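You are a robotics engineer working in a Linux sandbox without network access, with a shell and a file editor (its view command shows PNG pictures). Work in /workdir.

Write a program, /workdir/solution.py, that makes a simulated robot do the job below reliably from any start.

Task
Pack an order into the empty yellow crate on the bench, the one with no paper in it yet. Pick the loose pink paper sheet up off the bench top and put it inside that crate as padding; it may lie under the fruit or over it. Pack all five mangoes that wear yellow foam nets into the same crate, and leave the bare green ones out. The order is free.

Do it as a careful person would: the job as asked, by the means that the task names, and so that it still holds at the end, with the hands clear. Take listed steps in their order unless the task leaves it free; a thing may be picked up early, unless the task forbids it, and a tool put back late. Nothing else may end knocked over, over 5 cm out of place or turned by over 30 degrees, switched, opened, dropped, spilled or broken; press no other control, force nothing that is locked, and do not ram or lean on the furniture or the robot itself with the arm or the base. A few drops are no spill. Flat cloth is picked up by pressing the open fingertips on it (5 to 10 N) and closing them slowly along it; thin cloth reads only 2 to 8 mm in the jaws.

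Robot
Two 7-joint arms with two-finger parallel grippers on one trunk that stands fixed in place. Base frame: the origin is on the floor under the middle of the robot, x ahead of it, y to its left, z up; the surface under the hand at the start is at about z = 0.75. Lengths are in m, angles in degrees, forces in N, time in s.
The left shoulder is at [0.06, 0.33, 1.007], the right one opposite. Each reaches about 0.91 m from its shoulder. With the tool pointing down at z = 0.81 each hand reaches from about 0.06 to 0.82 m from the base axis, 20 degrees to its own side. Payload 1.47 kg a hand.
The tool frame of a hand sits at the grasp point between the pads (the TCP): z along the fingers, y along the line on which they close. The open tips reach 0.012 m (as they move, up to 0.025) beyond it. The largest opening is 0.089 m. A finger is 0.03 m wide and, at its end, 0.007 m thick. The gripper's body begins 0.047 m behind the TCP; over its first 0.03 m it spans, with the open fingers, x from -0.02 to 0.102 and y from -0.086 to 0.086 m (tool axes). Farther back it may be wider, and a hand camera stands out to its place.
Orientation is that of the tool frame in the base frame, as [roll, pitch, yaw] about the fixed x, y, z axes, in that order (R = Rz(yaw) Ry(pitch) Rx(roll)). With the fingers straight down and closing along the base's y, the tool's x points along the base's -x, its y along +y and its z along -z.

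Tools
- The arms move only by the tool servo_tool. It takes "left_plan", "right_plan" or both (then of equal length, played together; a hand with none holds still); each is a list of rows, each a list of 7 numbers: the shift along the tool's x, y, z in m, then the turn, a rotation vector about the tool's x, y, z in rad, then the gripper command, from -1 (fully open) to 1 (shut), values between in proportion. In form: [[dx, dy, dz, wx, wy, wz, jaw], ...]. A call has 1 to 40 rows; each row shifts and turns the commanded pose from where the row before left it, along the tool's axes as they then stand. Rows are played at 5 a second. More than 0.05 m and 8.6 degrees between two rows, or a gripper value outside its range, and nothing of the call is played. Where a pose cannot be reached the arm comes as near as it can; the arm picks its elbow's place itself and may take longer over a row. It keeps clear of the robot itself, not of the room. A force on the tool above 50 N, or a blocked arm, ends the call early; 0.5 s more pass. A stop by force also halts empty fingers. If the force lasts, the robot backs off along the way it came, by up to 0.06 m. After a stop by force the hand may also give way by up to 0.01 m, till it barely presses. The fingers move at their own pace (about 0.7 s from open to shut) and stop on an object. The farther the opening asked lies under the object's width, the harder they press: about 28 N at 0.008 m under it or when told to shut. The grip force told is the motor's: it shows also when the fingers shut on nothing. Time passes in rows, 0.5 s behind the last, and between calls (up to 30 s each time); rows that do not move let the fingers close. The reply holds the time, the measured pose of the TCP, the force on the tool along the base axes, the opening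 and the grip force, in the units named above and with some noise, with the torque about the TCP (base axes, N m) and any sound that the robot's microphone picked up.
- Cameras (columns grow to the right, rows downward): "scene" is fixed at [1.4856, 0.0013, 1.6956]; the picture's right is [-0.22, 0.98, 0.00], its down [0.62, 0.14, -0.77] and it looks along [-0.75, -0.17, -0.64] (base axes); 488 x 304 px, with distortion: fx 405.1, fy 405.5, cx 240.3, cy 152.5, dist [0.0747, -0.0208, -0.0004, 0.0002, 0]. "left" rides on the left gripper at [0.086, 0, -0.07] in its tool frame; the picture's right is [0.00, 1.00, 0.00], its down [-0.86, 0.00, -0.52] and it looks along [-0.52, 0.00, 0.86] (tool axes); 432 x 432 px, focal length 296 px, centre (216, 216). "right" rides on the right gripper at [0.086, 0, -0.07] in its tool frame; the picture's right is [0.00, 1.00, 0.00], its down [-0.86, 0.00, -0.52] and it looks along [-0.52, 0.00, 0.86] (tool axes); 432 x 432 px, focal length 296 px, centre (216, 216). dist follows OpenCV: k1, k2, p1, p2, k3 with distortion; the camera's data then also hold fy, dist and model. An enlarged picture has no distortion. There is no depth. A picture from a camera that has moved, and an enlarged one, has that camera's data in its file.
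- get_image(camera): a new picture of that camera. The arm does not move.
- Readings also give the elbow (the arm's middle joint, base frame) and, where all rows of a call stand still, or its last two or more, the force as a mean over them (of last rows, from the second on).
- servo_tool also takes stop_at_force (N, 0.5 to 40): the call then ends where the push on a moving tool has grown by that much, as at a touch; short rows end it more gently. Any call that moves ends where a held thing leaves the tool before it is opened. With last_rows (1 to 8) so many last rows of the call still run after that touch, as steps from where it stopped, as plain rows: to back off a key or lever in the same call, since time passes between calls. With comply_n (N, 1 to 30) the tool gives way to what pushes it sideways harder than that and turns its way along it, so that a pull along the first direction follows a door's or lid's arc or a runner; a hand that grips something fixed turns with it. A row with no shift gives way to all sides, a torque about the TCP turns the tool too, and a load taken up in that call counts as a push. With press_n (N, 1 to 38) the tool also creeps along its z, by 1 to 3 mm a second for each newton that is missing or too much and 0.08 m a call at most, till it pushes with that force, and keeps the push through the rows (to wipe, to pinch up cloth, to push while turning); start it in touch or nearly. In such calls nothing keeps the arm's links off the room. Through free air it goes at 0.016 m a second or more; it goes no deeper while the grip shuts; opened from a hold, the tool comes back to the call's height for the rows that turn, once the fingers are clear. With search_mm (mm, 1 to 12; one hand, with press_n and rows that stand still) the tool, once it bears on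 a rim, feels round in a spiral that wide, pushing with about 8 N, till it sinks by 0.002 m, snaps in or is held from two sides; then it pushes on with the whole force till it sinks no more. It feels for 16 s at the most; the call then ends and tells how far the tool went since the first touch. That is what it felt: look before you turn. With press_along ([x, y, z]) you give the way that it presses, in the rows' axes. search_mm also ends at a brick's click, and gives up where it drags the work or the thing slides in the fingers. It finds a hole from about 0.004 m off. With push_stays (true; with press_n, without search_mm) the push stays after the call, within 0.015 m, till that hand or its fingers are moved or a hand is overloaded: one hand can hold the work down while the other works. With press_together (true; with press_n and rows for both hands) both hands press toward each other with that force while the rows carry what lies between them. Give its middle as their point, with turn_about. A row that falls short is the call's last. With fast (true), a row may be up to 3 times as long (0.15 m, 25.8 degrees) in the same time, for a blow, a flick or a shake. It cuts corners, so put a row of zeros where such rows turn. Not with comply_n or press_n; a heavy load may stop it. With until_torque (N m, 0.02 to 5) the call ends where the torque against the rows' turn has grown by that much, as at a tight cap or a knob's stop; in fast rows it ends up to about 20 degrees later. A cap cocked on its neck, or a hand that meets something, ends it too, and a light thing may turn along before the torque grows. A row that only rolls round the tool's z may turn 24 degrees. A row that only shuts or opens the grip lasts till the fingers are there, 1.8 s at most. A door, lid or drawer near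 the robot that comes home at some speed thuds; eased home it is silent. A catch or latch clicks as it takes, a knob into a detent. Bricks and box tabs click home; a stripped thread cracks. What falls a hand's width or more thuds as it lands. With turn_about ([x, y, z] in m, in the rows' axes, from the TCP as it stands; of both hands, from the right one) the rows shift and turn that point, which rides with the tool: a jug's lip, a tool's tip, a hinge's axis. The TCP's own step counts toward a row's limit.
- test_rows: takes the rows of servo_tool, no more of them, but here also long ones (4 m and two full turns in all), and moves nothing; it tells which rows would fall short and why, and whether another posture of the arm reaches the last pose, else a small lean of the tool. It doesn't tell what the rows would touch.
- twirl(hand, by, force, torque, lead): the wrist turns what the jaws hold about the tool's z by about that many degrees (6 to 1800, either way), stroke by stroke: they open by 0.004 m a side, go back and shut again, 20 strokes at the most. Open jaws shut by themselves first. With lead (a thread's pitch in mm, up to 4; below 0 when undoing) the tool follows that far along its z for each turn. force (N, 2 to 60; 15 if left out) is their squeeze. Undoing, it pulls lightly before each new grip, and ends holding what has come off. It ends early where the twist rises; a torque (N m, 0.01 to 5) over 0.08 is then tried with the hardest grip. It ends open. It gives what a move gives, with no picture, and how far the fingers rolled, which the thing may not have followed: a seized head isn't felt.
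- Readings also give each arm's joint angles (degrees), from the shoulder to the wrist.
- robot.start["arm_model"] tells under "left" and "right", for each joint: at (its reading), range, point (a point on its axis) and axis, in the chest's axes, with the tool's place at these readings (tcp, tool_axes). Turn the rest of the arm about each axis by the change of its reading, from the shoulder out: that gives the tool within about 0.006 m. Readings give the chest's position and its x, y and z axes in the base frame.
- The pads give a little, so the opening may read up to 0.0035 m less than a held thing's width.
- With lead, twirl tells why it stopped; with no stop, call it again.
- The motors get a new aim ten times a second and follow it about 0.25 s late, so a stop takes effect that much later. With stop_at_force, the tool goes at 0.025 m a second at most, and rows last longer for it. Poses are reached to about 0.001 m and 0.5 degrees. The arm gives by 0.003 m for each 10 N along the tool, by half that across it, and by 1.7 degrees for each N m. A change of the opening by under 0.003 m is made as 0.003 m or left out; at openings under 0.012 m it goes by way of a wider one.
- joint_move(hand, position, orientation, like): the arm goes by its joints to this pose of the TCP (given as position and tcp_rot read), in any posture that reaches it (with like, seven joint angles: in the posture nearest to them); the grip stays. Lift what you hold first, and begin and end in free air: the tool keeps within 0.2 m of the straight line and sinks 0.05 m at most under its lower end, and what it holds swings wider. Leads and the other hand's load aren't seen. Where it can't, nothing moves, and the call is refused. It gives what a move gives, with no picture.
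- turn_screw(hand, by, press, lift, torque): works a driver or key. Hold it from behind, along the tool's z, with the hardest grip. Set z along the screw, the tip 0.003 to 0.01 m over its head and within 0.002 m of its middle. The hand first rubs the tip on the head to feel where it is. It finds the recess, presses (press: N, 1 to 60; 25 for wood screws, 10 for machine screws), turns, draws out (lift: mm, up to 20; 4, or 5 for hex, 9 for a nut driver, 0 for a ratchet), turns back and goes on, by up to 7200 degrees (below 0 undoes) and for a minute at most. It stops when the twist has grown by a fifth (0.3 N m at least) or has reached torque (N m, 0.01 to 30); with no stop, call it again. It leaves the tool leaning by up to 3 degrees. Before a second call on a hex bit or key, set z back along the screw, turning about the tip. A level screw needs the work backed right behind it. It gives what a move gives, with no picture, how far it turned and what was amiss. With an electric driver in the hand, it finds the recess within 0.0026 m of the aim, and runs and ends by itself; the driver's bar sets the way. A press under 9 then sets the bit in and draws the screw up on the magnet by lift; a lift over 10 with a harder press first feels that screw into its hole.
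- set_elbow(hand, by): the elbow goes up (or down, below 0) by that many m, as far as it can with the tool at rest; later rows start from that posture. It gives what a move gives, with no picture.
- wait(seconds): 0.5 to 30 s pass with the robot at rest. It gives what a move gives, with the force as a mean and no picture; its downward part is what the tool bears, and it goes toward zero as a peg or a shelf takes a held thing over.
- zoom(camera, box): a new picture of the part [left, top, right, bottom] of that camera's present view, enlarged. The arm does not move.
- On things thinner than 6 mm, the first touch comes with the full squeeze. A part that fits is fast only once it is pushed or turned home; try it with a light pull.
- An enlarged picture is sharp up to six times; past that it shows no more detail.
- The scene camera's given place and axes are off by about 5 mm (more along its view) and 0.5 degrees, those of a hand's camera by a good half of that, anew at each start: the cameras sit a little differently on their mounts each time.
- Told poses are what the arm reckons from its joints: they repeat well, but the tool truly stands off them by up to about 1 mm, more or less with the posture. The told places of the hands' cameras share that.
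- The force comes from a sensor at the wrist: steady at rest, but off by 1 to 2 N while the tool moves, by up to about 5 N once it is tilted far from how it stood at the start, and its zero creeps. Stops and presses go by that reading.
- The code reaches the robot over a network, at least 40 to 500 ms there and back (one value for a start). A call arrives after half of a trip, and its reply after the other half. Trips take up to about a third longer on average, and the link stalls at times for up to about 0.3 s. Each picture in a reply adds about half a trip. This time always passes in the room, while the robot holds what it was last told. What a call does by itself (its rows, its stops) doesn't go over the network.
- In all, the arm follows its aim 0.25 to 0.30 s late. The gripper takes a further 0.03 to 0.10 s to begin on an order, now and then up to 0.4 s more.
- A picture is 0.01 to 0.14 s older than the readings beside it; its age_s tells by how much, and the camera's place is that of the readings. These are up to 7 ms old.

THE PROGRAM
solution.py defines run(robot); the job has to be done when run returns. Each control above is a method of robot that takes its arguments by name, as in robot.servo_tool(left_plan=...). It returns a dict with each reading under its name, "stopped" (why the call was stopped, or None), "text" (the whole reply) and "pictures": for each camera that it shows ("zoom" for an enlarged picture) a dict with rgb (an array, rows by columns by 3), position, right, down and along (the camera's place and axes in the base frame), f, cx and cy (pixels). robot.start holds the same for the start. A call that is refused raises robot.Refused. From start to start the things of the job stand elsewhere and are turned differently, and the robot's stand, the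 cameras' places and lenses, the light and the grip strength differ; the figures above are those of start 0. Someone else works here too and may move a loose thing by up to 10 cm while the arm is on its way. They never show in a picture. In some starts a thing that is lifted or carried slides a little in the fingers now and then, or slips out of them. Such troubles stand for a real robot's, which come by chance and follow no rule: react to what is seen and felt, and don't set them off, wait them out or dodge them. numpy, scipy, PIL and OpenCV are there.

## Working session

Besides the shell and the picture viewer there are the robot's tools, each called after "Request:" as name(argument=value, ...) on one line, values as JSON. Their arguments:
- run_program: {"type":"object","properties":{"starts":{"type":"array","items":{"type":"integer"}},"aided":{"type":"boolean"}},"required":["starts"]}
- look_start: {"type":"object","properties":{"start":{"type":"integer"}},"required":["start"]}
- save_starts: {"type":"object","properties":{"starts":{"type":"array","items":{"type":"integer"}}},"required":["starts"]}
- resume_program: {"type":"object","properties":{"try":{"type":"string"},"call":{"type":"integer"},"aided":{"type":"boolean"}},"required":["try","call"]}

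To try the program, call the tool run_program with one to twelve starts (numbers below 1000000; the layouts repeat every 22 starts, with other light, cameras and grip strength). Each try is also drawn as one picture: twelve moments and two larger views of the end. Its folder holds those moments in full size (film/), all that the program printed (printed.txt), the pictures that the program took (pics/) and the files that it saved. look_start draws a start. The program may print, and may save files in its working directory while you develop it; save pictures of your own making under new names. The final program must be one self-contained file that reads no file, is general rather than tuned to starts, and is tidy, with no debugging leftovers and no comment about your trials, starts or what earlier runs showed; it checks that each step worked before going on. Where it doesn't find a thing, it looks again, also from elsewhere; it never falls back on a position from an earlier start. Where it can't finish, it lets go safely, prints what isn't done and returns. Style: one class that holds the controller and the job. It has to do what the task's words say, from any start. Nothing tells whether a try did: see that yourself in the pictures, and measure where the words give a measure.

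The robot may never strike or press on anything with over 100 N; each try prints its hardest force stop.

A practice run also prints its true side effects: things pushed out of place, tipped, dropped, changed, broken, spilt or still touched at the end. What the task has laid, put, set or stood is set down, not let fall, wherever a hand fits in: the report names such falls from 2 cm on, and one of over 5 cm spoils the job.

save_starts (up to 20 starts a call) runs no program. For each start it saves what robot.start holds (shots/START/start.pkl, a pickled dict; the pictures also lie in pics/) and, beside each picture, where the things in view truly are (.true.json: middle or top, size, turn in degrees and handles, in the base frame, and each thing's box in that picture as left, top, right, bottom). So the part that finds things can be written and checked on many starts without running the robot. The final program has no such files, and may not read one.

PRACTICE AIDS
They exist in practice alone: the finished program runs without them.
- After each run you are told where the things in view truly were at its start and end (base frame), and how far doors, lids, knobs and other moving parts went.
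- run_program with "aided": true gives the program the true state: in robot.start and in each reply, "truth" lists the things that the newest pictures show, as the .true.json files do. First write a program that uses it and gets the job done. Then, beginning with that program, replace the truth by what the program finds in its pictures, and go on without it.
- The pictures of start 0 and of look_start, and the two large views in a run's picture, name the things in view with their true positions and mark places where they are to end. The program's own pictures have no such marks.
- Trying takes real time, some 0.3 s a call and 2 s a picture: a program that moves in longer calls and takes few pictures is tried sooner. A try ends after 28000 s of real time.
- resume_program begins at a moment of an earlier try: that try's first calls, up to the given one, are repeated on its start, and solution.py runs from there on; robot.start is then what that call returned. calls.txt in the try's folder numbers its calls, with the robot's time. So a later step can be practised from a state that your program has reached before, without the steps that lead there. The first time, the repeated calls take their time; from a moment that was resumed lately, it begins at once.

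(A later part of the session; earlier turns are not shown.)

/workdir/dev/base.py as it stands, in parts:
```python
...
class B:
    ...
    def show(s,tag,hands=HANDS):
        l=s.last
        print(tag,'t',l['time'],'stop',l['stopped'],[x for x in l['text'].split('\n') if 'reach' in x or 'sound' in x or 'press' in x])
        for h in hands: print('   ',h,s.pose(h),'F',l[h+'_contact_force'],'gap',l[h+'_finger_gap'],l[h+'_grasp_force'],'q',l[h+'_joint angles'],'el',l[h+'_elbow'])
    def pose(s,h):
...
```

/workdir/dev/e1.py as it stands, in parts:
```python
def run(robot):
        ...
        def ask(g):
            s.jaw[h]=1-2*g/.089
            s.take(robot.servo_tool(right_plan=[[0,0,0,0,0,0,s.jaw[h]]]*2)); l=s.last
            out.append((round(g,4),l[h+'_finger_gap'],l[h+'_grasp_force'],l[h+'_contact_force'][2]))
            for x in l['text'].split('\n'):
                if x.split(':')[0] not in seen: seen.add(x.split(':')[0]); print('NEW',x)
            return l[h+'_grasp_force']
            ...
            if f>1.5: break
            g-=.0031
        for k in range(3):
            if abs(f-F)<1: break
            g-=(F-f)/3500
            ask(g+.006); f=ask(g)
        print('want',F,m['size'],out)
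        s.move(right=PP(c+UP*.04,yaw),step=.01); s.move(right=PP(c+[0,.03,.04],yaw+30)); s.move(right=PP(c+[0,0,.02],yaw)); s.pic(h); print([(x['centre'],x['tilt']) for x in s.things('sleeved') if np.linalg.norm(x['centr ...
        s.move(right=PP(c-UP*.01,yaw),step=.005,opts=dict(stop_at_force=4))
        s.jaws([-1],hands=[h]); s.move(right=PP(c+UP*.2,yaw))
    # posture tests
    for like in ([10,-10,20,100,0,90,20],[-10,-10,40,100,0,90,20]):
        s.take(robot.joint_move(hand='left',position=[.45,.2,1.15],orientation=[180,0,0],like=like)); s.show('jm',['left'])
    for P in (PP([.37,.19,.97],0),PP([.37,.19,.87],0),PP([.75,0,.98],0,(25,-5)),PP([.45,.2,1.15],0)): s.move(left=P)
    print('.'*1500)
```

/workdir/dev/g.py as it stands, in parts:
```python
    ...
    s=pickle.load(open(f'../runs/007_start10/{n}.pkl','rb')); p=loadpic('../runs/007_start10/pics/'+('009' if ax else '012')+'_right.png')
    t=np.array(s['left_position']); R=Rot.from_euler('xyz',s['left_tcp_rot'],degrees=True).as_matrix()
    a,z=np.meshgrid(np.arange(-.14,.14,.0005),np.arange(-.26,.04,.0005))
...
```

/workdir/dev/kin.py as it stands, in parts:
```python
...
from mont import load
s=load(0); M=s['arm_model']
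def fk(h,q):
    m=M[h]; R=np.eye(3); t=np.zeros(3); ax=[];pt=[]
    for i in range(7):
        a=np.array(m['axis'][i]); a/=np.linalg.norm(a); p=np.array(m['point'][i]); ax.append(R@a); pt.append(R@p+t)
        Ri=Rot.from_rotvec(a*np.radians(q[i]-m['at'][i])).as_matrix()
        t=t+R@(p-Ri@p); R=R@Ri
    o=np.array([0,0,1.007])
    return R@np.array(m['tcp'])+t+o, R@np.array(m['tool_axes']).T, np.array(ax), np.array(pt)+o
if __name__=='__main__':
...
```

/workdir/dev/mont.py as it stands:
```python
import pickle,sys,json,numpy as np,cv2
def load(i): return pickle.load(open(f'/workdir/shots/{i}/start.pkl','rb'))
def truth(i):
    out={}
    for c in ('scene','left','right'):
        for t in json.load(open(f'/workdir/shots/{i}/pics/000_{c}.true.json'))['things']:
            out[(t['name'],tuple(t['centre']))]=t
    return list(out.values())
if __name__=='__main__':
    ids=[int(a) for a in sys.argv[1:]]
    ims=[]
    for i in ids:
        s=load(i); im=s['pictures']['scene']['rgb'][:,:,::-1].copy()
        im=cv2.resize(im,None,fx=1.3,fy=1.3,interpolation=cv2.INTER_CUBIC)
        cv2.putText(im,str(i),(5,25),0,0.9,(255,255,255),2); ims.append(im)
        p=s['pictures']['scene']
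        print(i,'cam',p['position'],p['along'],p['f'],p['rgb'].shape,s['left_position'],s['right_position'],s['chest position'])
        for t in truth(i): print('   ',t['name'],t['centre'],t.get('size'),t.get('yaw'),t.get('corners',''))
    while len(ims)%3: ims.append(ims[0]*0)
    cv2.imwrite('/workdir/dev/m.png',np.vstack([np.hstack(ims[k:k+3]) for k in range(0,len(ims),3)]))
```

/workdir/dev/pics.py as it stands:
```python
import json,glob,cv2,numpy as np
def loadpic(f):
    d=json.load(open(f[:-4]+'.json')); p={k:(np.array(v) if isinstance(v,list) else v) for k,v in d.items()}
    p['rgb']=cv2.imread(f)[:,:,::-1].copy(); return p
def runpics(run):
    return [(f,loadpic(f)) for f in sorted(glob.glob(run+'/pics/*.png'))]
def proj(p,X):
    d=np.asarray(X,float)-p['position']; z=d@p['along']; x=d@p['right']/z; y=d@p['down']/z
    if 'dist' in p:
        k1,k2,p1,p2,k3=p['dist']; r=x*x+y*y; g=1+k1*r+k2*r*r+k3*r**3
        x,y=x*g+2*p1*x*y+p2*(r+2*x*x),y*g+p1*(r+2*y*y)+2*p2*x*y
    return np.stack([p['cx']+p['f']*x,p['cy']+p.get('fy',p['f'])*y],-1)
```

View /workdir/dev/m.png

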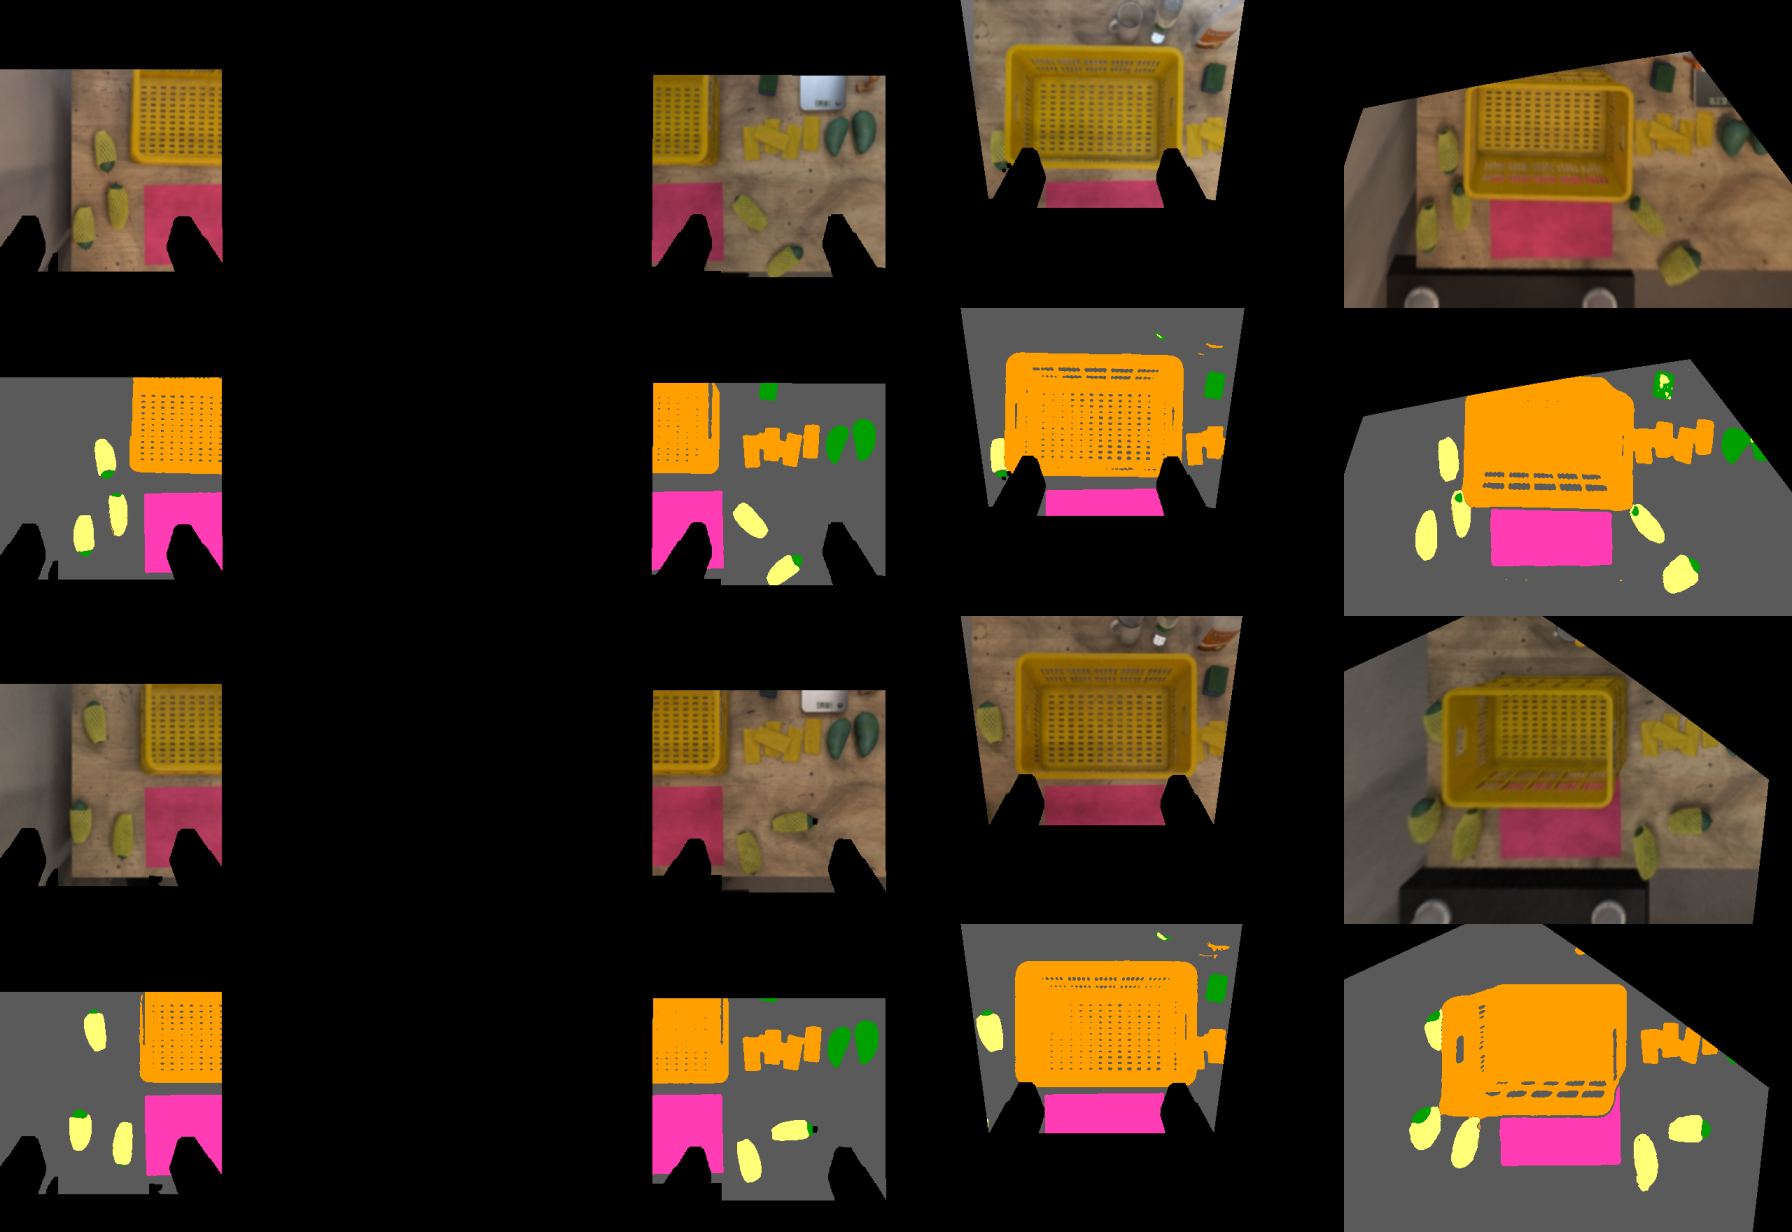

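```bash
cd /workdir && cat > dev/final.py <<'E'
"""Packs the pink paper sheet and the five netted mangoes into the empty yellow crate.

A pose is [x, y, z, yaw, lean_x, lean_y] in m and degrees: yaw is the side on which the hand's
camera stands, and the fingers lean from straight down toward (lean_x, lean_y).
A place on the bench is [x, y, heading].
"""
from types import SimpleNamespace

import cv2
import numpy as np
from scipy import ndimage, optimize
from scipy.spatial.transform import Rotation

HANDS = ("left", "right")
OTHER = {"left": "right", "right": "left"}
SIDE = {"left": 1.0, "right": -1.0}
SHOULDER = {"left": np.array([0.06, 0.33, 1.007]), "right": np.array([0.06, -0.33, 1.007])}
OPEN = 0.0887                       # widest opening of the jaws
WALL_SIDE_LIMIT = 0.465             # the room's wall runs close by the left arm

BENCH = 0.75
RIM = BENCH + 0.15
FRUIT_Z = BENCH + 0.032             # middle of a mango on the bench
PACKED_Z = FRUIT_Z + 0.01           # and of one in the crate
TRAVEL_Z = RIM + 0.075
CRATE_RIM = np.array([0.176, 0.256])    # half sizes, across and along
CRATE_FOOT = np.array([0.166, 0.246])
MANGO = np.array([0.075, 0.035])        # half length and half width
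ORDER = 5
GRIP = 11.0                         # N: holds a mango without bruising it

PARK = {"left": np.array([0.51, 0.24, 1.25, 0, 26, 0]),
        "right": np.array([0.45, -0.57, 1.25, 0, 22, 0])}
LOOKOUTS = (("left", [0.38, 0.15, 1.25, 0, 15, 0]), ("right", [0.42, -0.15, 1.25, 0, 15, 0]),
            ("left", [0.62, 0.24, 1.25, 0, 40, 0]), ("right", [0.35, -0.72, 1.25, -30, 20, -10]),
            ("right", [0.58, -0.55, 1.25, 0, 38, 0]))

CELL = 0.0025                       # pictures are redrawn from above on this grid
GRID = np.stack(np.meshgrid(np.arange(0.1, 1.2, CELL), np.arange(-1.0, 0.6, CELL),
                            indexing="ij"), -1)


class Packer:
    """The controller of both arms and the packing job."""

    def __init__(self, robot):
        self.robot = robot
        self.now = robot.start
        self.opening = {hand: OPEN for hand in HANDS}
        self.cast = {}
        self.crate = None
        self.crate_in_scene = None
        self.views = []
        self.fruit = []
        self.sheet_packed = False
        self.handed_to = None

    # ---------------------------------------------------------------- geometry

    @staticmethod
    def unit(degrees):
        return np.stack([np.cos(np.radians(degrees)), np.sin(np.radians(degrees))], -1)

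    @staticmethod
    def heading(vector):
        return np.degrees(np.arctan2(vector[..., 1], vector[..., 0]))

    @staticmethod
    def wrap(degrees, period=360.0):
        return (degrees + period / 2) % period - period / 2

    def frame(self, place):
        """The two axes of a place, as rows."""
        return self.unit(place[2] + np.array([0.0, 90.0]))

    def local(self, place, points):
        return (points[..., :2] - place[:2]) @ self.frame(place).T

    def outside(self, place, half, points, corner=0.0):
        """How far points lie outside a rectangle with round corners (below 0: inside)."""
        over = np.abs(self.local(place, points)) - half + corner
        return np.linalg.norm(np.maximum(over, 0), axis=-1) + np.minimum(over.max(-1), 0) - corner

    @staticmethod
    def axes(poses):
        """The tool's axes, as columns, for one pose or many."""
        yaw, lean_x, lean_y = np.radians(np.asarray(poses, float)[..., 3:]).T
        lean = Rotation.from_rotvec(np.stack([lean_y, -lean_x, 0 * yaw], -1))
        turn = Rotation.from_rotvec(np.stack([0 * yaw, 0 * yaw, yaw], -1))
        return (lean * turn).as_matrix() * [1, -1, -1]

    def backed(self, poses, by):
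        """Poses drawn back along the fingers."""
        poses = np.array(poses, float)
        poses[..., :3] -= by * self.axes(poses)[..., 2]
        return poses

    @staticmethod
    def at_height(poses, z):
        poses = np.array(poses, float)
        poses[..., 2] = z
        return poses

    @staticmethod
    def between(start, goals, step=0.04):
        """Poses a row apart on straight lines through the goals; the last axis but one is the hand."""
        path = [np.asarray(start, float)]
        for goal in goals:
            change = goal - path[-1]
            rows = max(np.linalg.norm(change[..., :3], axis=-1).max() / step,
                       np.linalg.norm(change[..., 3:], axis=-1).max() / 7.5, 1)
            path += list(np.linspace(path[-1], goal, int(np.ceil(rows)) + 1)[1:])
        return np.array(path)

    # ---------------------------------------------------------------- arms

    def pose(self, hand):
        """The measured pose, its yaw counted so that it tells how the wrist is wound."""
        position = np.array(self.now[hand + "_position"])
        axes = Rotation.from_euler("xyz", self.now[hand + "_tcp_rot"], degrees=True).as_matrix()
        lean = np.degrees(np.arccos(np.clip(-axes[2, 2], -1, 1))) * self.unit(self.heading(axes[:, 2]))
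        yaw = -self.heading(self.axes([0, 0, 0, 0, *lean]).T @ axes[:, 0])
        wound = self.heading(position - SHOULDER[hand]) + SIDE[hand] * self.now[hand + "_joint angles"][6]
        return np.array([*position, wound + self.wrap(yaw - wound), *lean])

    def gap(self, hand):
        return self.now[hand + "_finger_gap"]

    def squeeze(self, hand):
        return self.now[hand + "_grasp_force"]

    def move(self, step=0.04, guard=None, **routes):
        """Takes hands through their poses together. With a guard (N), returns whether they touched."""
        hands = list(routes)
        goals = np.stack([np.reshape(routes[hand], (-1, 6)) for hand in hands], 1)
        path = self.between([self.pose(hand) for hand in hands], goals, step)
        plans = {}
        for hand, poses in zip(hands, path.swapaxes(0, 1)):
            turn = Rotation.from_matrix(self.axes(poses))
            back = turn[:-1].inv()
            jaw = np.full(len(poses) - 1, 1 - 2 * self.opening[hand] / OPEN)
            plans[hand + "_plan"] = np.column_stack(
                [back.apply(np.diff(poses[:, :3], axis=0)), (back * turn[1:]).as_rotvec(), jaw])
        options = {"stop_at_force": guard} if guard else {}
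        for first in range(0, len(path) - 1, 40):
            part = {name: rows[first:first + 40].tolist() for name, rows in plans.items()}
            self.now = self.robot.servo_tool(**part, **options)
            if self.now["stopped"]:
                break
        if guard:
            return bool(self.now["stopped"])
        for hand, goal in zip(hands, goals[-1]):
            if np.linalg.norm(self.pose(hand)[:3] - goal[:3]) > 0.02:
                raise RuntimeError(f"the {hand} hand fell short ({self.now['stopped']})")
        return False

    def set_jaws(self, hands, *openings, **options):
        """Plays one still row for each opening."""
        rows = [[0, 0, 0, 0, 0, 0, float(1 - 2 * opening / OPEN)] for opening in openings]
        self.now = self.robot.servo_tool(**{hand + "_plan": rows for hand in hands}, **options)
        self.opening.update({hand: openings[-1] for hand in hands})

    def reach_left(self, hand, poses):
        """How much farther the arm could stretch at these poses (below 0: out of reach)."""
        fingers = self.axes(poses)[..., 2]
        wrist = poses[..., :3] - 0.247 * fingers - SHOULDER[hand]
        along = (wrist * fingers).sum(-1)
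        across = np.sqrt((wrist ** 2).sum(-1) - along ** 2) - 0.076
        stretch = np.hypot(along, across)
        return np.minimum(0.635 - stretch, stretch - 0.15)

    def linkage(self, hand, joints):
        """The tool's position and axes, and each joint's axis and point, at these joint angles."""
        model = self.robot.start["arm_model"][hand]
        turn, shift = np.array(self.now["chest axes"]).T, np.array(self.now["chest position"])
        axes, points = [], []
        for axis, point, angle in zip(np.array(model["axis"]), np.array(model["point"]),
                                      np.radians(joints - np.array(model["at"]))):
            axes.append(turn @ axis)
            points.append(turn @ point + shift)
            turn = turn @ cv2.Rodrigues(axis * angle)[0]
            shift = points[-1] - turn @ point
        return (turn @ model["tcp"] + shift, turn @ np.array(model["tool_axes"]).T,
                np.array(axes), np.array(points))

    def solve(self, hand, joints, pose, free=np.ones(7)):
        """The least change of the free joints that brings the tool to a nearby pose."""
        wanted = self.axes(pose)
        for _ in range(3):
            position, tool, axes, points = self.linkage(hand, joints)
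            error = np.r_[pose[:3] - position, cv2.Rodrigues(wanted @ tool.T)[0].ravel()]
            jacobian = np.vstack([np.cross(axes, position - points).T, axes.T]) * free
            joints = joints + np.degrees(
                jacobian.T @ np.linalg.solve(jacobian @ jacobian.T + 1e-4 * np.eye(6), error))
        return joints

    def elbow_extent(self, joints):
        """How far the left elbow's housing stands out toward the wall."""
        _, _, axes, points = self.linkage("left", joints)
        return points[3, 1] + 0.11 * abs(axes[3, 1]) + 0.05 * np.hypot(axes[3, 0], axes[3, 2])

    def tuck_elbow(self, hand, route):
        """Swings the left elbow, with the tool at rest, so that it stays off the wall on this route."""
        if hand != "left":
            return
        start = self.pose(hand)
        path = self.between(start, np.reshape(route, (-1, 6)))
        postures = []
        for swing in (0, 15, -15, 30, -30, 45, -45, 60, -60):
            joints = np.array(self.now["left_joint angles"], float)
            for _ in range(abs(swing) // 5):
                joints[2] += 5 * np.sign(swing)
                joints = self.solve(hand, joints, start, free=np.arange(7) != 2)
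            posture, extent = joints, 0.0
            for pose in path:
                joints = self.solve(hand, joints, pose)
                extent = max(extent, self.elbow_extent(joints))
            excess = max(extent - WALL_SIDE_LIMIT, 0)
            postures.append((excess + 1e-4 * abs(swing) + 1e-3 * max(abs(posture[2]) - 50, 0), swing, posture))
            if excess == 0:
                break
        _, swing, posture = min(postures, key=lambda entry: entry[0])
        if swing:
            self.now = self.robot.joint_move(hand=hand, position=self.now["left_position"],
                                             orientation=self.now["left_tcp_rot"], like=posture.tolist())

    def travel(self, **routes):
        """A move through free air."""
        for hand, route in routes.items():
            self.tuck_elbow(hand, route)
        self.move(**routes)

    def rise(self, hands=HANDS):
        """Lifts low hands above the crate's rim, drawing them in where the arm is at full stretch."""
        routes = {}
        for hand in hands:
            pose = self.pose(hand)
            if pose[2] < TRAVEL_Z - 0.02:
                routes[hand] = self.at_height(pose, TRAVEL_Z)
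                short = max(-self.reach_left(hand, routes[hand]), 0)
                routes[hand][:2] -= short * self.unit(self.heading(pose[:3] - SHOULDER[hand]))
        if routes:
            self.move(step=0.025, **routes)

    def park(self):
        away = [hand for hand in HANDS if np.abs(self.pose(hand) - PARK[hand])[:3].max() > 0.02]
        if away:
            self.travel(**{hand: PARK[hand] for hand in away})

    # ---------------------------------------------------------------- seeing

    @staticmethod
    def hues(rgb):
        """Redness and blueness, both independent of brightness."""
        red, green, blue = np.moveaxis(rgb + np.float32(1), -1, 0)
        return 2 * (red - green) / (red + green), blue / green

    def look(self, camera):
        """A new picture. A camera's colour cast is taken from its fullest view of the crate's yellow."""
        picture = dict(self.robot.get_image(camera=camera)["pictures"][camera], camera=camera)
        rgb = cv2.GaussianBlur(picture["rgb"], (0, 0), 1.5)
        red, blue = self.hues(rgb)
        yellow = (blue < 0.3) & (red > 0.1) & (red < 0.5) & (rgb[..., 1] > 50)
        if yellow.sum() > self.cast.get(camera, (1500, 0))[0]:
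            purest = yellow & (blue <= np.median(blue[yellow]))
            self.cast[camera] = (yellow.sum(), np.median(red[purest]) - 0.28)
        return picture

    def from_above(self, picture, z):
        """Redraws a picture as a map of the level z, and sorts its cells by colour."""
        eye = np.array(picture["position"])
        rays = np.dstack([GRID, np.full(GRID.shape[:2], z)]) - eye
        depth = np.maximum(rays @ picture["along"], 1e-3)
        x, y = (np.clip(rays @ picture[axis] / depth, -1.2, 1.2) for axis in ("right", "down"))
        k1, k2 = picture.get("dist", (0, 0))[:2]
        bulge = 1 + k1 * (x * x + y * y) + k2 * (x * x + y * y) ** 2
        columns = np.float32(picture["cx"] + picture["f"] * x * bulge)
        rows = np.float32(picture["cy"] + picture.get("fy", picture["f"]) * y * bulge)

        rgb = picture["rgb"]
        gripper = np.zeros(rgb.shape[:2], bool)
        if picture["camera"] != "scene":
            gripper = cv2.blur(rgb, (3, 3)).max(-1) < 55
            gripper[:230] = gripper[:, 135:297] = False
            gripper[378:] = True
        clear = np.uint8(~ndimage.binary_dilation(gripper, iterations=3))
        seen = cv2.remap(clear, columns, rows, cv2.INTER_NEAREST) > 0

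        pixels_a_cell = CELL * picture["f"] / max(eye[2] - z, 0.1)
        smooth = cv2.GaussianBlur(np.float32(rgb), (0, 0), max(pixels_a_cell / 2, 0.5))
        flat = cv2.remap(smooth, columns, rows, cv2.INTER_LINEAR, borderMode=cv2.BORDER_REPLICATE)
        flat = cv2.GaussianBlur(flat, (0, 0), 1.0)
        red, blue = self.hues(flat)
        red -= self.cast.get(picture["camera"], (0, 0))[1]
        return SimpleNamespace(
            eye=eye, seen=seen,
            net=seen & (red < 0.16) & (blue < 0.58) & (blue > 0.2),
            green=seen & (red < -0.1) & (blue >= 0.58) & (blue < 1.1),
            yellow=seen & (red >= 0.16) & (red < 0.6) & (blue < 0.42),
            wood=seen & (red > 0.08) & (red < 0.4) & (blue > 0.55) & (blue < 0.9) & (flat[..., 0] > 70),
            pink=seen & (red > 0.65) & (blue > 1.0))

    @staticmethod
    def cleaned(mask, close, drop):
        """Fills gaps narrower than close, then drops specks narrower than drop (m)."""
        mask = np.uint8(mask)
        for operation, width in ((cv2.MORPH_CLOSE, close), (cv2.MORPH_OPEN, drop)):
            disc = cv2.getStructuringElement(cv2.MORPH_ELLIPSE, (int(width / CELL) | 1,) * 2)
            mask = cv2.morphologyEx(mask, operation, disc)
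        return mask > 0

    def spot_crate(self, pictures):
        """Roughly where the empty crate is: the one wide patch that is yellow all through."""
        yellow = np.any([self.from_above(picture, RIM - 0.05).yellow for picture in pictures], 0)
        depth = ndimage.distance_transform_edt(np.pad(self.cleaned(yellow, 0.03, 0.03), 1))[1:-1, 1:-1] * CELL
        return np.r_[GRID[depth > 0.8 * depth.max()].mean(0), 0] if depth.max() > 0.09 else None

    def fit_crate(self, picture, guess, span=0.13, turn=20):
        """Fits the crate's outline to the edge of the yellow near a guess; None if it isn't there."""
        above = self.from_above(picture, RIM)
        yellow = np.float32(self.cleaned(above.yellow, 0.015, 0.005))
        normals = np.repeat([[1.0, 0], [-1, 0], [0, 1], [0, -1]], 14, 0)
        outline = normals + normals[:, ::-1] * np.tile(np.linspace(-0.8, 0.8, 14), 4)[:, None]
        shrink = (above.eye[2] - RIM) / (above.eye[2] - BENCH)

        def match(centres, heading, field, reach):
            frame = self.frame([0, 0, heading])
            outward = normals @ frame
            rim = centres[..., None, :] + (outline * CRATE_RIM) @ frame
            foot = centres[..., None, :] + (outline * CRATE_FOOT) @ frame
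            foot = above.eye[:2] + (foot - above.eye[:2]) * shrink
            edge = np.where(((foot - rim) * outward).sum(-1, keepdims=True) > 0, foot, rim)
            cells = np.moveaxis(np.array([edge - reach * outward, edge + reach * outward]) - GRID[0, 0], -1, 0) / CELL
            inner, outer = ndimage.map_coordinates(field, cells, order=1)
            return ((inner - outer) * ndimage.map_coordinates(above.seen, cells[:, 1], order=0)).mean(-1)

        steps = np.arange(-span, span + 0.005, 0.01)
        centres = guess[:2] + np.stack(np.meshgrid(steps, steps), -1).reshape(-1, 2)
        headings = guess[2] + np.arange(-turn, turn + 1, 4.0)
        coarse = cv2.GaussianBlur(yellow, (0, 0), 2.0)
        scores = np.array([match(centres, heading, coarse, 0.01) for heading in headings])
        row, column = np.unravel_index(scores.argmax(), scores.shape)
        start = np.r_[centres[column], headings[row]]
        fine = cv2.GaussianBlur(yellow, (0, 0), 1.6)
        best = optimize.minimize(lambda place: -match(place[:2], place[2], fine, 0.004), start, method="Nelder-Mead",
                                 options={"initial_simplex": start + np.vstack([np.zeros(3), np.diag([0.004, 0.004, 1.5])])})
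        return best.x if scores.max() > 0.35 else None

    def find_fruit(self, picture, z=FRUIT_Z):
        """Every mango in a picture, netted or bare, by fitting ovals to the patches of net and peel."""
        above = self.from_above(picture, z)
        fruit = ndimage.binary_fill_holes(self.cleaned(above.net | above.green, 0.008, 0.015))
        cells = np.arange(-40, 41) * CELL
        offsets = np.stack(np.meshgrid(cells, cells, indexing="ij"), -1)
        headings = np.arange(0, 180, 15.0)

        def oval(place, points, grown=0.0):
            return np.linalg.norm(self.local(place, points) / (MANGO + grown), axis=-1) < 1

        templates = []
        for heading in headings:
            core, halo = (oval(np.r_[0, 0, heading], offsets, grown) for grown in (-0.002, 0.015))
            templates.append(np.float32(core / core.sum() - 0.3 * (halo & ~core) / (halo & ~core).sum()))

        found = []
        labels, _ = ndimage.label(fruit)
        for label, box in enumerate(ndimage.find_objects(labels), 1):
            box = tuple(slice(max(part.start - 20, 0), part.stop + 20) for part in box)
            left, points = labels[box] == label, GRID[box]
            while left.sum() * CELL ** 2 > 0.003:
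                scores = np.array([cv2.filter2D(np.float32(left), -1, template, borderType=cv2.BORDER_CONSTANT)
                                   for template in templates])
                turn, row, column = np.unravel_index(scores.argmax(), scores.shape)
                if scores.max() < 0.38:
                    break
                place = np.r_[points[row, column], headings[turn]]
                for _ in range(3):
                    own = left & oval(place, points, np.array([0.025, 0.012]))
                    thickness = ndimage.distance_transform_edt(own)[own]
                    spread = np.cov(points[own].T)
                    place = np.r_[np.average(points[own], 0, thickness), self.heading(np.linalg.eigh(spread)[1][:, 1])]
                shown = above.seen[box][oval(place, points, 0.012)].mean()
                slant = np.linalg.norm(place[:2] - above.eye[:2]) / (above.eye[2] - z)
                found.append(SimpleNamespace(place=place, netted=above.net[box][own].mean() > 0.45,
                                             whole=shown > 0.9 and scores.max() > 0.65,
                                             quality=scores.max() + shown - 0.4 * slant))
                left &= ~own
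        return found

    def merged(self, sightings):
        """Keeps the best sighting of each mango."""
        kept = []
        for new in sorted(sightings, key=lambda fruit: -fruit.quality):
            if all(np.linalg.norm(self.local(old.place, new.place) / [0.085, 0.05]) > 1 for old in kept):
                kept.append(new)
        return kept

    def find_sheet(self, pictures):
        """The place (heading across its length) and half sizes of the pink on the bench, or None."""
        pink = np.any([self.from_above(picture, BENCH).pink for picture in pictures], 0)
        pink = self.cleaned(pink, 0.005, 0.02) & (self.outside(self.crate, CRATE_RIM, GRID) > 0)
        if pink.sum() * CELL ** 2 < 0.015:
            return None
        centre, _, angle = cv2.minAreaRect(np.float32(GRID[pink]))
        place = np.r_[centre, self.wrap(angle, 90)]
        return SimpleNamespace(place=place, half=np.abs(self.local(place, GRID[pink])).max(0))

    def sheet_still_there(self, sheet):
        """Whether all cameras see pink, and no bare bench, where the sheet is believed to be."""
        beyond = self.outside(sheet.place, sheet.half, GRID)
        for camera, slack in (("left", 0.015), ("right", 0.015), ("scene", 0.025)):
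            above = self.from_above(self.look(camera), BENCH)
            wrong = above.pink & (beyond > slack) & (beyond < 0.15) | above.wood & (beyond < -slack)
            if self.cleaned(wrong, 0.003, 0.01).sum() * CELL ** 2 > 0.001:
                return False
        return True

    def sheet_in_crate(self, picture):
        """Whether a picture from above the crate shows the sheet within the rim and none of it beyond."""
        pink = self.cleaned(self.from_above(picture, RIM).pink, 0.003, 0.012)
        beyond = self.outside(self.crate, CRATE_RIM, GRID[pink], 0.035)
        return (beyond < 0).sum() * CELL ** 2 > 0.008 and (beyond > -0.005).sum() * CELL ** 2 < 0.001
E
cat > dev/t1.py <<'E'
import sys,time; sys.path.insert(0,'/workdir/dev')
from final import *
from pics import *
from mont import load,truth
np.set_printoptions(precision=4,suppress=True,linewidth=170)
class Fake:
    def __init__(s,i): s.start=load(i); s.pic=None
    def get_image(s,camera): return {'pictures':{camera:s.pic}}
errs={}
for i in range(11):
    P={f.split('/')[-1][:-4]:p for f,p in runpics(f'/workdir/runs/006_start{i}')}
    r=Fake(i); k=Packer(r); V={}
    for n in ('003_left','004_right','005_scene','007_right','008_left','012_right','013_left'):
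        r.pic=P[n]; V[n]=k.look(n[4:])
    T=truth(i); c=[t for t in T if t['name'].startswith('crate') and t['centre'][1]>-.8][0]; C=np.r_[c['centre'][:2],k.wrap(c['yaw']+90,180)]
    t0=time.time(); g=k.spot_crate([V['003_left'],V['004_right'],V['005_scene']]); t1=time.time()
    f=k.fit_crate(V['007_right'],g,turn=88); t2=time.time(); fs=k.fit_crate(V['005_scene'],f); k.crate=f
    print(i,'spot',g-C,'fit',f-C,'scene',None if fs is None else fs-C,round(t1-t0,2),round(t2-t1,2))
    sh=k.find_sheet([V['003_left'],V['004_right'],V['007_right']]); p=[t for t in T if 'paper sheet' in t['name']][0]
    print('   sheet',sh.place-[*p['centre'][:2],0],sh.half,k.sheet_in_crate(V['007_right']))
    M=[t for t in T if t['name']=='sleeved mango' and t['centre'][1]>-1]
    for n in V:
        t0=time.time(); F=k.find_fruit(V[n]); out=[]
        for f in F:
            m=min(M,key=lambda t:np.linalg.norm(f.place[:2]-t['centre'][:2])); pl=np.r_[m['centre'][:2],m['yaw']]
            e=np.r_[k.local(pl,f.place)*1000,k.wrap(f.place[2]-m['yaw'],180)]
            if np.hypot(*e[:2])<70:
                if not f.netted: out.append(('BARE?',e.round()))
                errs.setdefault((n,f.whole),[]).append(e)
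            elif f.netted: out.append(('FALSE',f.place.round(3),round(f.quality,2)))
        if out: print('   ',n,out)
    A=k.merged(sum([k.find_fruit(V[n]) for n in ('003_left','004_right','007_right')],[]))
    print('   netted',sum(f.netted for f in A),'bare',sum(not f.netted for f in A),round(time.time()-t0,2))
for key,e in sorted(errs.items()):
    e=np.array(e); print(key,len(e),'mean',e.mean(0).round(1),'sd',e.std(0).round(1),'max',np.abs(e).max(0).round(1))
E
python3 dev/t1.py
```

```text
0 spot [-0.0113 -0.0272  0.    ] fit [-0.0015  0.0007  0.3395] scene [ 0.0007 -0.0079 -0.6073] 0.09 0.28
   sheet [-0.001  -0.0012  0.8814] [0.1522 0.225 ] False
   netted 5 bare 3 0.29Traceback (most recent call last):
  File "/workdir/dev/t1.py", line 14, in <module>
    r.pic=P[n]; V[n]=k.look(n[4:])
          ~^^^
KeyError: '012_right'
```

```bash
cd /workdir && for i in 0 1 2 3 4 5 6 7 8 9 10; do ls runs/006_start$i/pics/*.png | xargs -n1 basename | tr '\n' ' '; echo; done; python3 - <<'E'
import re
s=open('dev/t1.py').read()
s=s.replace("""    r=Fake(i); k=Packer(r); V={}
""","""    r=Fake(i); k=Packer(r); V={}
    ks=sorted(P)[3:]; P=dict(zip(('003_left','004_right','005_scene','007_right','008_left','012_right','013_left'),[P[x] for x in ks]))
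""").replace("""    for n in ('003_left','004_right','005_scene','007_right','008_left','012_right','013_left'):
        r.pic""","""    for n in P:
        r.pic""")
open('dev/t1.py','w').write(s)
E
python3 dev/t1.py
```

```text
000_left.png 000_right.png 000_scene.png 003_left.png 004_right.png 005_scene.png 007_right.png 008_left.png 012_right.png 013_left.png 
000_left.png 000_right.png 000_scene.png 003_left.png 004_right.png 005_scene.png 007_right.png 008_left.png 013_right.png 014_left.png 
000_left.png 000_right.png 000_scene.png 003_left.png 004_right.png 005_scene.png 007_right.png 008_left.png 012_right.png 013_left.png 
000_left.png 000_right.png 000_scene.png 003_left.png 004_right.png 005_scene.png 007_right.png 008_left.png 012_right.png 013_left.png 
000_left.png 000_right.png 000_scene.png 003_left.png 004_right.png 005_scene.png 007_right.png 008_left.png 012_right.png 013_left.png 
000_left.png 000_right.png 000_scene.png 003_left.png 004_right.png 005_scene.png 007_right.png 008_left.png 012_right.png 013_left.png 
000_left.png 000_right.png 000_scene.png 003_left.png 004_right.png 005_scene.png 007_right.png 008_left.png 012_right.png 013_left.png 
000_left.png 000_right.png 000_scene.png 003_left.png 004_right.png 005_scene.png 007_right.png 008_left.png 012_right.png 013_left.png 
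000_left.png 000_right.png 000_scene.png 003_left.png 004_right.png 005_scene.png 007_right.png 008_left.png 012_right.png 013_left.png 
000_left.png 000_right.png 000_scene.png 003_left.png 004_right.png 005_scene.png 007_right.png 008_left.png 012_right.png 013_left.png 
000_left.png 000_right.png 000_scene.png 003_left.png 004_right.png 005_scene.png 007_right.png 008_left.png 012_right.png 013_left.png 
0 spot [-0.0113 -0.0272  0.    ] fit [-0.0015  0.0007  0.3395] scene [ 0.0007 -0.0079 -0.6073] 0.09 0.27
   sheet [-0.001  -0.0012  0.8814] [0.1522 0.225 ] False
   netted 5 bare 3 0.31
1 spot [-0.0157 -0.017   0.    ] fit [ 0.0014 -0.0031 -0.644 ] scene [-0.0051  0.0024 -0.2578] 0.09 0.31
   sheet [-0.0026 -0.0044  0.6662] [0.1531 0.2263] False
    004_right [('FALSE', array([ 0.766, -0.664, 54.221]), np.float64(1.31))]
   netted 6 bare 3 0.3
2 spot [-0.0059  0.0137  0.    ] fit [ 0.0056  0.0032 -0.1811] scene [ 0.0047 -0.001  -0.    ] 0.07 0.28
   sheet [0.0017 0.002  1.1935] [0.1512 0.225 ] False
   netted 5 bare 3 0.29
3 spot [-0.0091 -0.0118  0.    ] fit [ 0.0043 -0.0018 -0.9446] scene [-0.0005 -0.005   0.0001] 0.08 0.27
   sheet [0.0027 0.0015 0.924 ] [0.152  0.2284] False
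   netted 5 bare 3 0.28
4 spot [-0.0189  0.0117  0.    ] fit [-0.005 -0.     0.   ] scene [-0.0044 -0.0002  0.3132] 0.07 0.27
   sheet [0.0013 0.0013 0.    ] [0.1538 0.2238] False
   netted 5 bare 3 0.28
5 spot [-0.0345 -0.046  -1.    ] fit [-0.0002 -0.001   0.3904] scene [-0.0233 -0.0114 -0.0905] 0.08 0.27
   sheet [0.0005 0.0009 1.0609] [0.1521 0.2267] False
   netted 5 bare 3 0.3
6 spot [-0.0027  0.0009  2.    ] fit [ 0.0038 -0.0011 -0.7868] scene [ 0.0069 -0.0052  0.1802] 0.08 0.27
   sheet [ 0.0009 -0.0011  0.9793] [0.1519 0.2273] False
   netted 5 bare 3 0.31
7 spot [-0.0171 -0.042   0.    ] fit [ 0.0059  0.0035 -0.4887] scene [-0.0036 -0.0174 -0.3967] 0.08 0.27
   sheet [0.0013 0.005  1.3972] [0.1503 0.2223] False
   netted 5 bare 3 0.29
8 spot [ 0.0037 -0.0277  0.    ] fit [0.0059 0.0049 0.3005] scene [ 0.0165 -0.0054  0.5625] 0.08 0.28
   sheet [0.0051 0.0005 0.4939] [0.1506 0.2259] False
   netted 5 bare 3 0.28
9 spot [-0.0189 -0.0206  1.    ] fit [0.0038 0.0013 0.0907] scene [-0.0023  0.0065 -0.1696] 0.08 0.27
   sheet [0.0034 0.0004 0.971 ] [0.1536 0.2246] False
   netted 5 bare 3 0.3
10 spot [-0.0187 -0.066   5.    ] fit [-0.0034 -0.0025 -0.8913] scene [0.0067 0.0035 0.449 ] 0.08 0.27
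   sheet [0.0016 0.002  0.7742] [0.1498 0.2264] False
   netted 5 bare 3 0.3
('003_left', np.True_) 33 mean [-0.4  0.1 -1. ] sd [4.4 3.5 1.7] max [11.7  7.   5.8]
('004_right', np.False_) 1 mean [-22.    3.4   5.9] sd [0. 0. 0.] max [22.   3.4  5.9]
('004_right', np.True_) 21 mean [ 0.5 -0.7  0.1] sd [4.9 3.1 1.4] max [12.3  7.8  2.8]
('005_scene', np.False_) 3 mean [-31.3 -28.2  -4.3] sd [18.1 12.9 34.9] max [46.5 38.4 52.6]
('005_scene', np.True_) 54 mean [ 0.8 -2.5 -1.6] sd [12.5 10.9  9.1] max [35.1 35.6 37.5]
('007_right', np.False_) 6 mean [ 11.    3.3 -14.7] sd [17.  10.5 32. ] max [32.4 24.3 67.2]
('007_right', np.True_) 4 mean [ 0.2 -2.8  3. ] sd [6.8 5.9 4.4] max [11.2 11.6  7.8]
('008_left', np.False_) 2 mean [ 6.6 -1.4 -9.6] sd [ 8.4  0.7 10.3] max [15.   2.  19.9]
('008_left', np.True_) 22 mean [-0.4  1.1 -1.2] sd [4.2 2.9 1.3] max [9.8 7.  3.3]
('012_right', np.False_) 4 mean [-22.6   1.5 -16.1] sd [19.3  9.9 45.1] max [44.  18.7 89. ]
('012_right', np.True_) 11 mean [ 3.4 -1.4  0. ] sd [3.1 2.6 0.7] max [8.6 6.6 1.6]
('013_left', np.False_) 1 mean [-13.9   1.1   0.3] sd [0. 0. 0.] max [13.9  1.1  0.3]
('013_left', np.True_) 19 mean [ 0.6  0.1 -1.7] sd [2.2 3.9 3.7] max [ 4.7  9.4 11.5]
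```

```bash
cd /workdir && cat > dev/t2.py <<'E'
import sys,time; sys.path.insert(0,'/workdir/dev')
from final import *
from pics import *
from mont import load,truth
np.set_printoptions(precision=3,suppress=True,linewidth=170)
class Fake:
    def __init__(s,i): s.start=load(i); s.pic=None
    def get_image(s,camera): return {'pictures':{camera:s.pic}}
for i in range(11):
    P={f.split('/')[-1][:-4]:p for f,p in runpics(f'/workdir/runs/006_start{i}')}
    r=Fake(i); k=Packer(r); V={}
    ks=sorted(P)[3:]; P=dict(zip(('003_left','004_right','005_scene','007_right','008_left','012_right','013_left'),[P[x] for x in ks]))
    for n in P: r.pic=P[n]; V[n]=k.look(n[4:])
    T=truth(i)
    for n in ('003_left','004_right','005_scene','012_right','013_left'):
        p=V[n]; rgb=cv2.GaussianBlur(p['rgb'],(0,0),1.5 if n<'01' else 4); red,blue=k.hues(rgb); red=red-k.cast[p['camera']][1]
        def st(name,dz):
            R=[];B=[]
            for t in T:
                if t['name']==name and t['centre'][1]>-1:
                    X=np.array(t['centre'])+[0,0,dz]+np.c_[np.random.uniform(-.014,.014,(60,2)),np.zeros(60)]
                    uv=proj(p,X).round().astype(int)
                    if (uv>0).all() and (uv[:,0]<rgb.shape[1]).all() and (uv[:,1]<min(rgb.shape[0],370)).all() and np.median(blue[uv[:,1],uv[:,0]])<.65:
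                        R.append(np.median(red[uv[:,1],uv[:,0]]));B.append(np.median(blue[uv[:,1],uv[:,0]]))
            return (np.array([min(R),max(R)]),np.array([min(B),max(B)])) if R else ''
        y=(blue<.3)&(red>.1)&(red<.5)&(rgb[...,1]>50)
        print(i,n,'cast %.3f'%k.cast[p['camera']][1],'mango',*st('sleeved mango',.02),'| empty',*st('foam sleeve',0.005),'| y',np.percentile(red[y],[2,50]) if y.sum()>1000 else '',np.percentile(blue[y],[10,50]) if y.sum()>1000 else '')
E
python3 dev/t2.py
```

```text
0 003_left cast 0.011 mango [0.096 0.106] [0.346 0.419] | empty | y [0.264 0.282] [0.091 0.178]
0 004_right cast 0.014 mango [0.038 0.057] [0.427 0.43 ] | empty | y [0.184 0.244] [0.037 0.163]
0 005_scene cast -0.001 mango [0.051 0.093] [0.35  0.429] | empty | y [0.213 0.266] [0.06  0.218]
0 012_right cast 0.014 mango [0.058 0.058] [0.418 0.418] | empty | y [0.189 0.201] [0.183 0.201]
0 013_left cast 0.011 mango [0.095 0.107] [0.342 0.393] | empty | y  
1 003_left cast -0.033 mango [0.096 0.108] [0.35  0.416] | empty | y [0.262 0.282] [0.104 0.184]
1 004_right cast 0.073 mango [0.037 0.039] [0.405 0.408] | empty | y [0.155 0.231] [0.057 0.151]
1 005_scene cast -0.026 mango [0.055 0.09 ] [0.352 0.445] | empty | y [0.199 0.262] [0.067 0.212]
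1 012_right cast 0.073 mango [0.044 0.044] [0.394 0.394] | empty | y  
1 013_left cast -0.033 mango [0.1   0.107] [0.34  0.404] | empty | y [0.112 0.125] [0.256 0.281]
2 003_left cast -0.029 mango [0.084 0.095] [0.367 0.436] | empty | y [0.263 0.282] [0.106 0.192]
2 004_right cast 0.059 mango [0.034 0.036] [0.43  0.434] | empty | y [0.185 0.238] [0.045 0.14 ]
2 005_scene cast -0.026 mango [0.053 0.082] [0.381 0.451] | empty | y [0.203 0.271] [0.036 0.124]
2 012_right cast 0.059 mango [0.042 0.042] [0.415 0.415] | empty | y  
2 013_left cast -0.029 mango [0.091 0.098] [0.349 0.413] | empty | y  
3 003_left cast -0.009 mango [0.081 0.109] [0.363 0.481] | empty | y [0.263 0.28 ] [0.089 0.182]
3 004_right cast -0.019 mango [0.052 0.059] [0.427 0.43 ] | empty | y [0.164 0.249] [0.056 0.163]
3 005_scene cast -0.013 mango [0.062 0.096] [0.375 0.458] | empty | y [0.195 0.273] [0.111 0.222]
3 012_right cast -0.019 mango [0.055 0.055] [0.43 0.43] | empty | y  
3 013_left cast -0.009 mango [0.101 0.101] [0.426 0.426] | empty | y  
4 003_left cast -0.047 mango [0.102 0.111] [0.365 0.421] | empty | y [0.267 0.28 ] [0.095 0.193]
4 004_right cast -0.027 mango [0.057 0.065] [0.433 0.437] | empty | y [0.201 0.254] [0.035 0.167]
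4 005_scene cast -0.041 mango [0.066 0.101] [0.372 0.436] | empty | y [0.217 0.277] [0.034 0.118]
4 012_right cast -0.027 mango [0.066 0.066] [0.422 0.422] | empty | y  
4 013_left cast -0.047 mango [0.102 0.106] [0.359 0.402] | empty | y  
5 003_left cast 0.051 mango [0.095 0.11 ] [0.357 0.435] | empty | y [0.259 0.281] [0.089 0.177]
5 004_right cast 0.035 mango [0.051 0.055] [0.419 0.425] | empty | y [0.17  0.239] [0.048 0.149]
5 005_scene cast -0.005 mango [0.046 0.085] [0.393 0.471] | empty | y [0.221 0.27 ] [0.032 0.179]
5 012_right cast 0.035 mango [0.053 0.053] [0.422 0.422] | empty | y [0.193 0.315] [0.026 0.103]
5 013_left cast 0.051 mango [0.092 0.115] [0.345 0.408] | empty | y  
6 003_left cast -0.082 mango [0.089 0.111] [0.366 0.45 ] | empty | y [0.263 0.279] [0.087 0.192]
6 004_right cast 0.006 mango [0.046 0.051] [0.42  0.422] | empty | y [0.166 0.243] [0.049 0.16 ]
6 005_scene cast 0.006 mango [0.063 0.089] [0.342 0.434] | empty | y [0.191 0.27 ] [0.064 0.172]
6 012_right cast 0.006 mango [0.047 0.049] [0.418 0.423] | empty | y  
6 013_left cast -0.082 mango [0.09  0.105] [0.367 0.425] | empty | y  
7 003_left cast 0.016 mango [0.09  0.104] [0.34  0.421] | empty | y [0.257 0.279] [0.07  0.167]
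7 004_right cast 0.043 mango [0.055 0.056] [0.402 0.403] | empty | y [0.164 0.256] [0.042 0.149]
7 005_scene cast 0.008 mango [0.058 0.097] [0.342 0.436] | empty | y [0.2   0.272] [0.06 0.21]
7 012_right cast 0.043 mango [0.055 0.055] [0.402 0.402] | empty | y [0.164 0.255] [0.05  0.178]
7 013_left cast 0.016 mango [0.089 0.096] [0.349 0.404] | empty | y  
8 003_left cast 0.049 mango [0.093 0.104] [0.36  0.424] | empty | y [0.263 0.282] [0.115 0.188]
8 004_right cast 0.065 mango [0.039 0.042] [0.438 0.438] | empty | y [0.175 0.233] [0.046 0.148]
8 005_scene cast 0.068 mango [0.02  0.067] [0.361 0.545] | empty | y [0.174 0.24 ] [0.044 0.177]
8 012_right cast 0.065 mango [0.036 0.036] [0.429 0.429] | empty | y  
8 013_left cast 0.049 mango [0.091 0.091] [0.409 0.409] | empty | y  
9 003_left cast 0.009 mango [0.084 0.117] [0.377 0.467] | empty | y [0.264 0.28 ] [0.093 0.187]
9 004_right cast -0.008 mango [0.066 0.066] [0.417 0.434] | empty | y [0.184 0.243] [0.034 0.145]
9 005_scene cast 0.034 mango [0.072 0.104] [0.328 0.432] | empty | y [0.236 0.272] [0.067 0.208]
9 012_right cast -0.008 mango [0.059 0.059] [0.44 0.44] | empty | y [0.191 0.326] [0.05  0.118]
9 013_left cast 0.009 mango [0.098 0.109] [0.362 0.417] | empty | y  
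10 003_left cast -0.009 mango [0.112 0.124] [0.357 0.438] | empty | y [0.256 0.278] [0.1   0.186]
10 004_right cast 0.008 mango [0.048 0.051] [0.429 0.448] | empty | y [0.161 0.246] [0.061 0.171]
10 005_scene cast -0.074 mango [0.091 0.126] [0.378 0.468] | empty | y [0.214 0.277] [0.056 0.222]
10 012_right cast 0.008 mango [0.037 0.037] [0.44 0.44] | empty | y [0.154 0.222] [0.1   0.209]
10 013_left cast -0.009 mango [0.122 0.127] [0.353 0.402] | empty | y  
```

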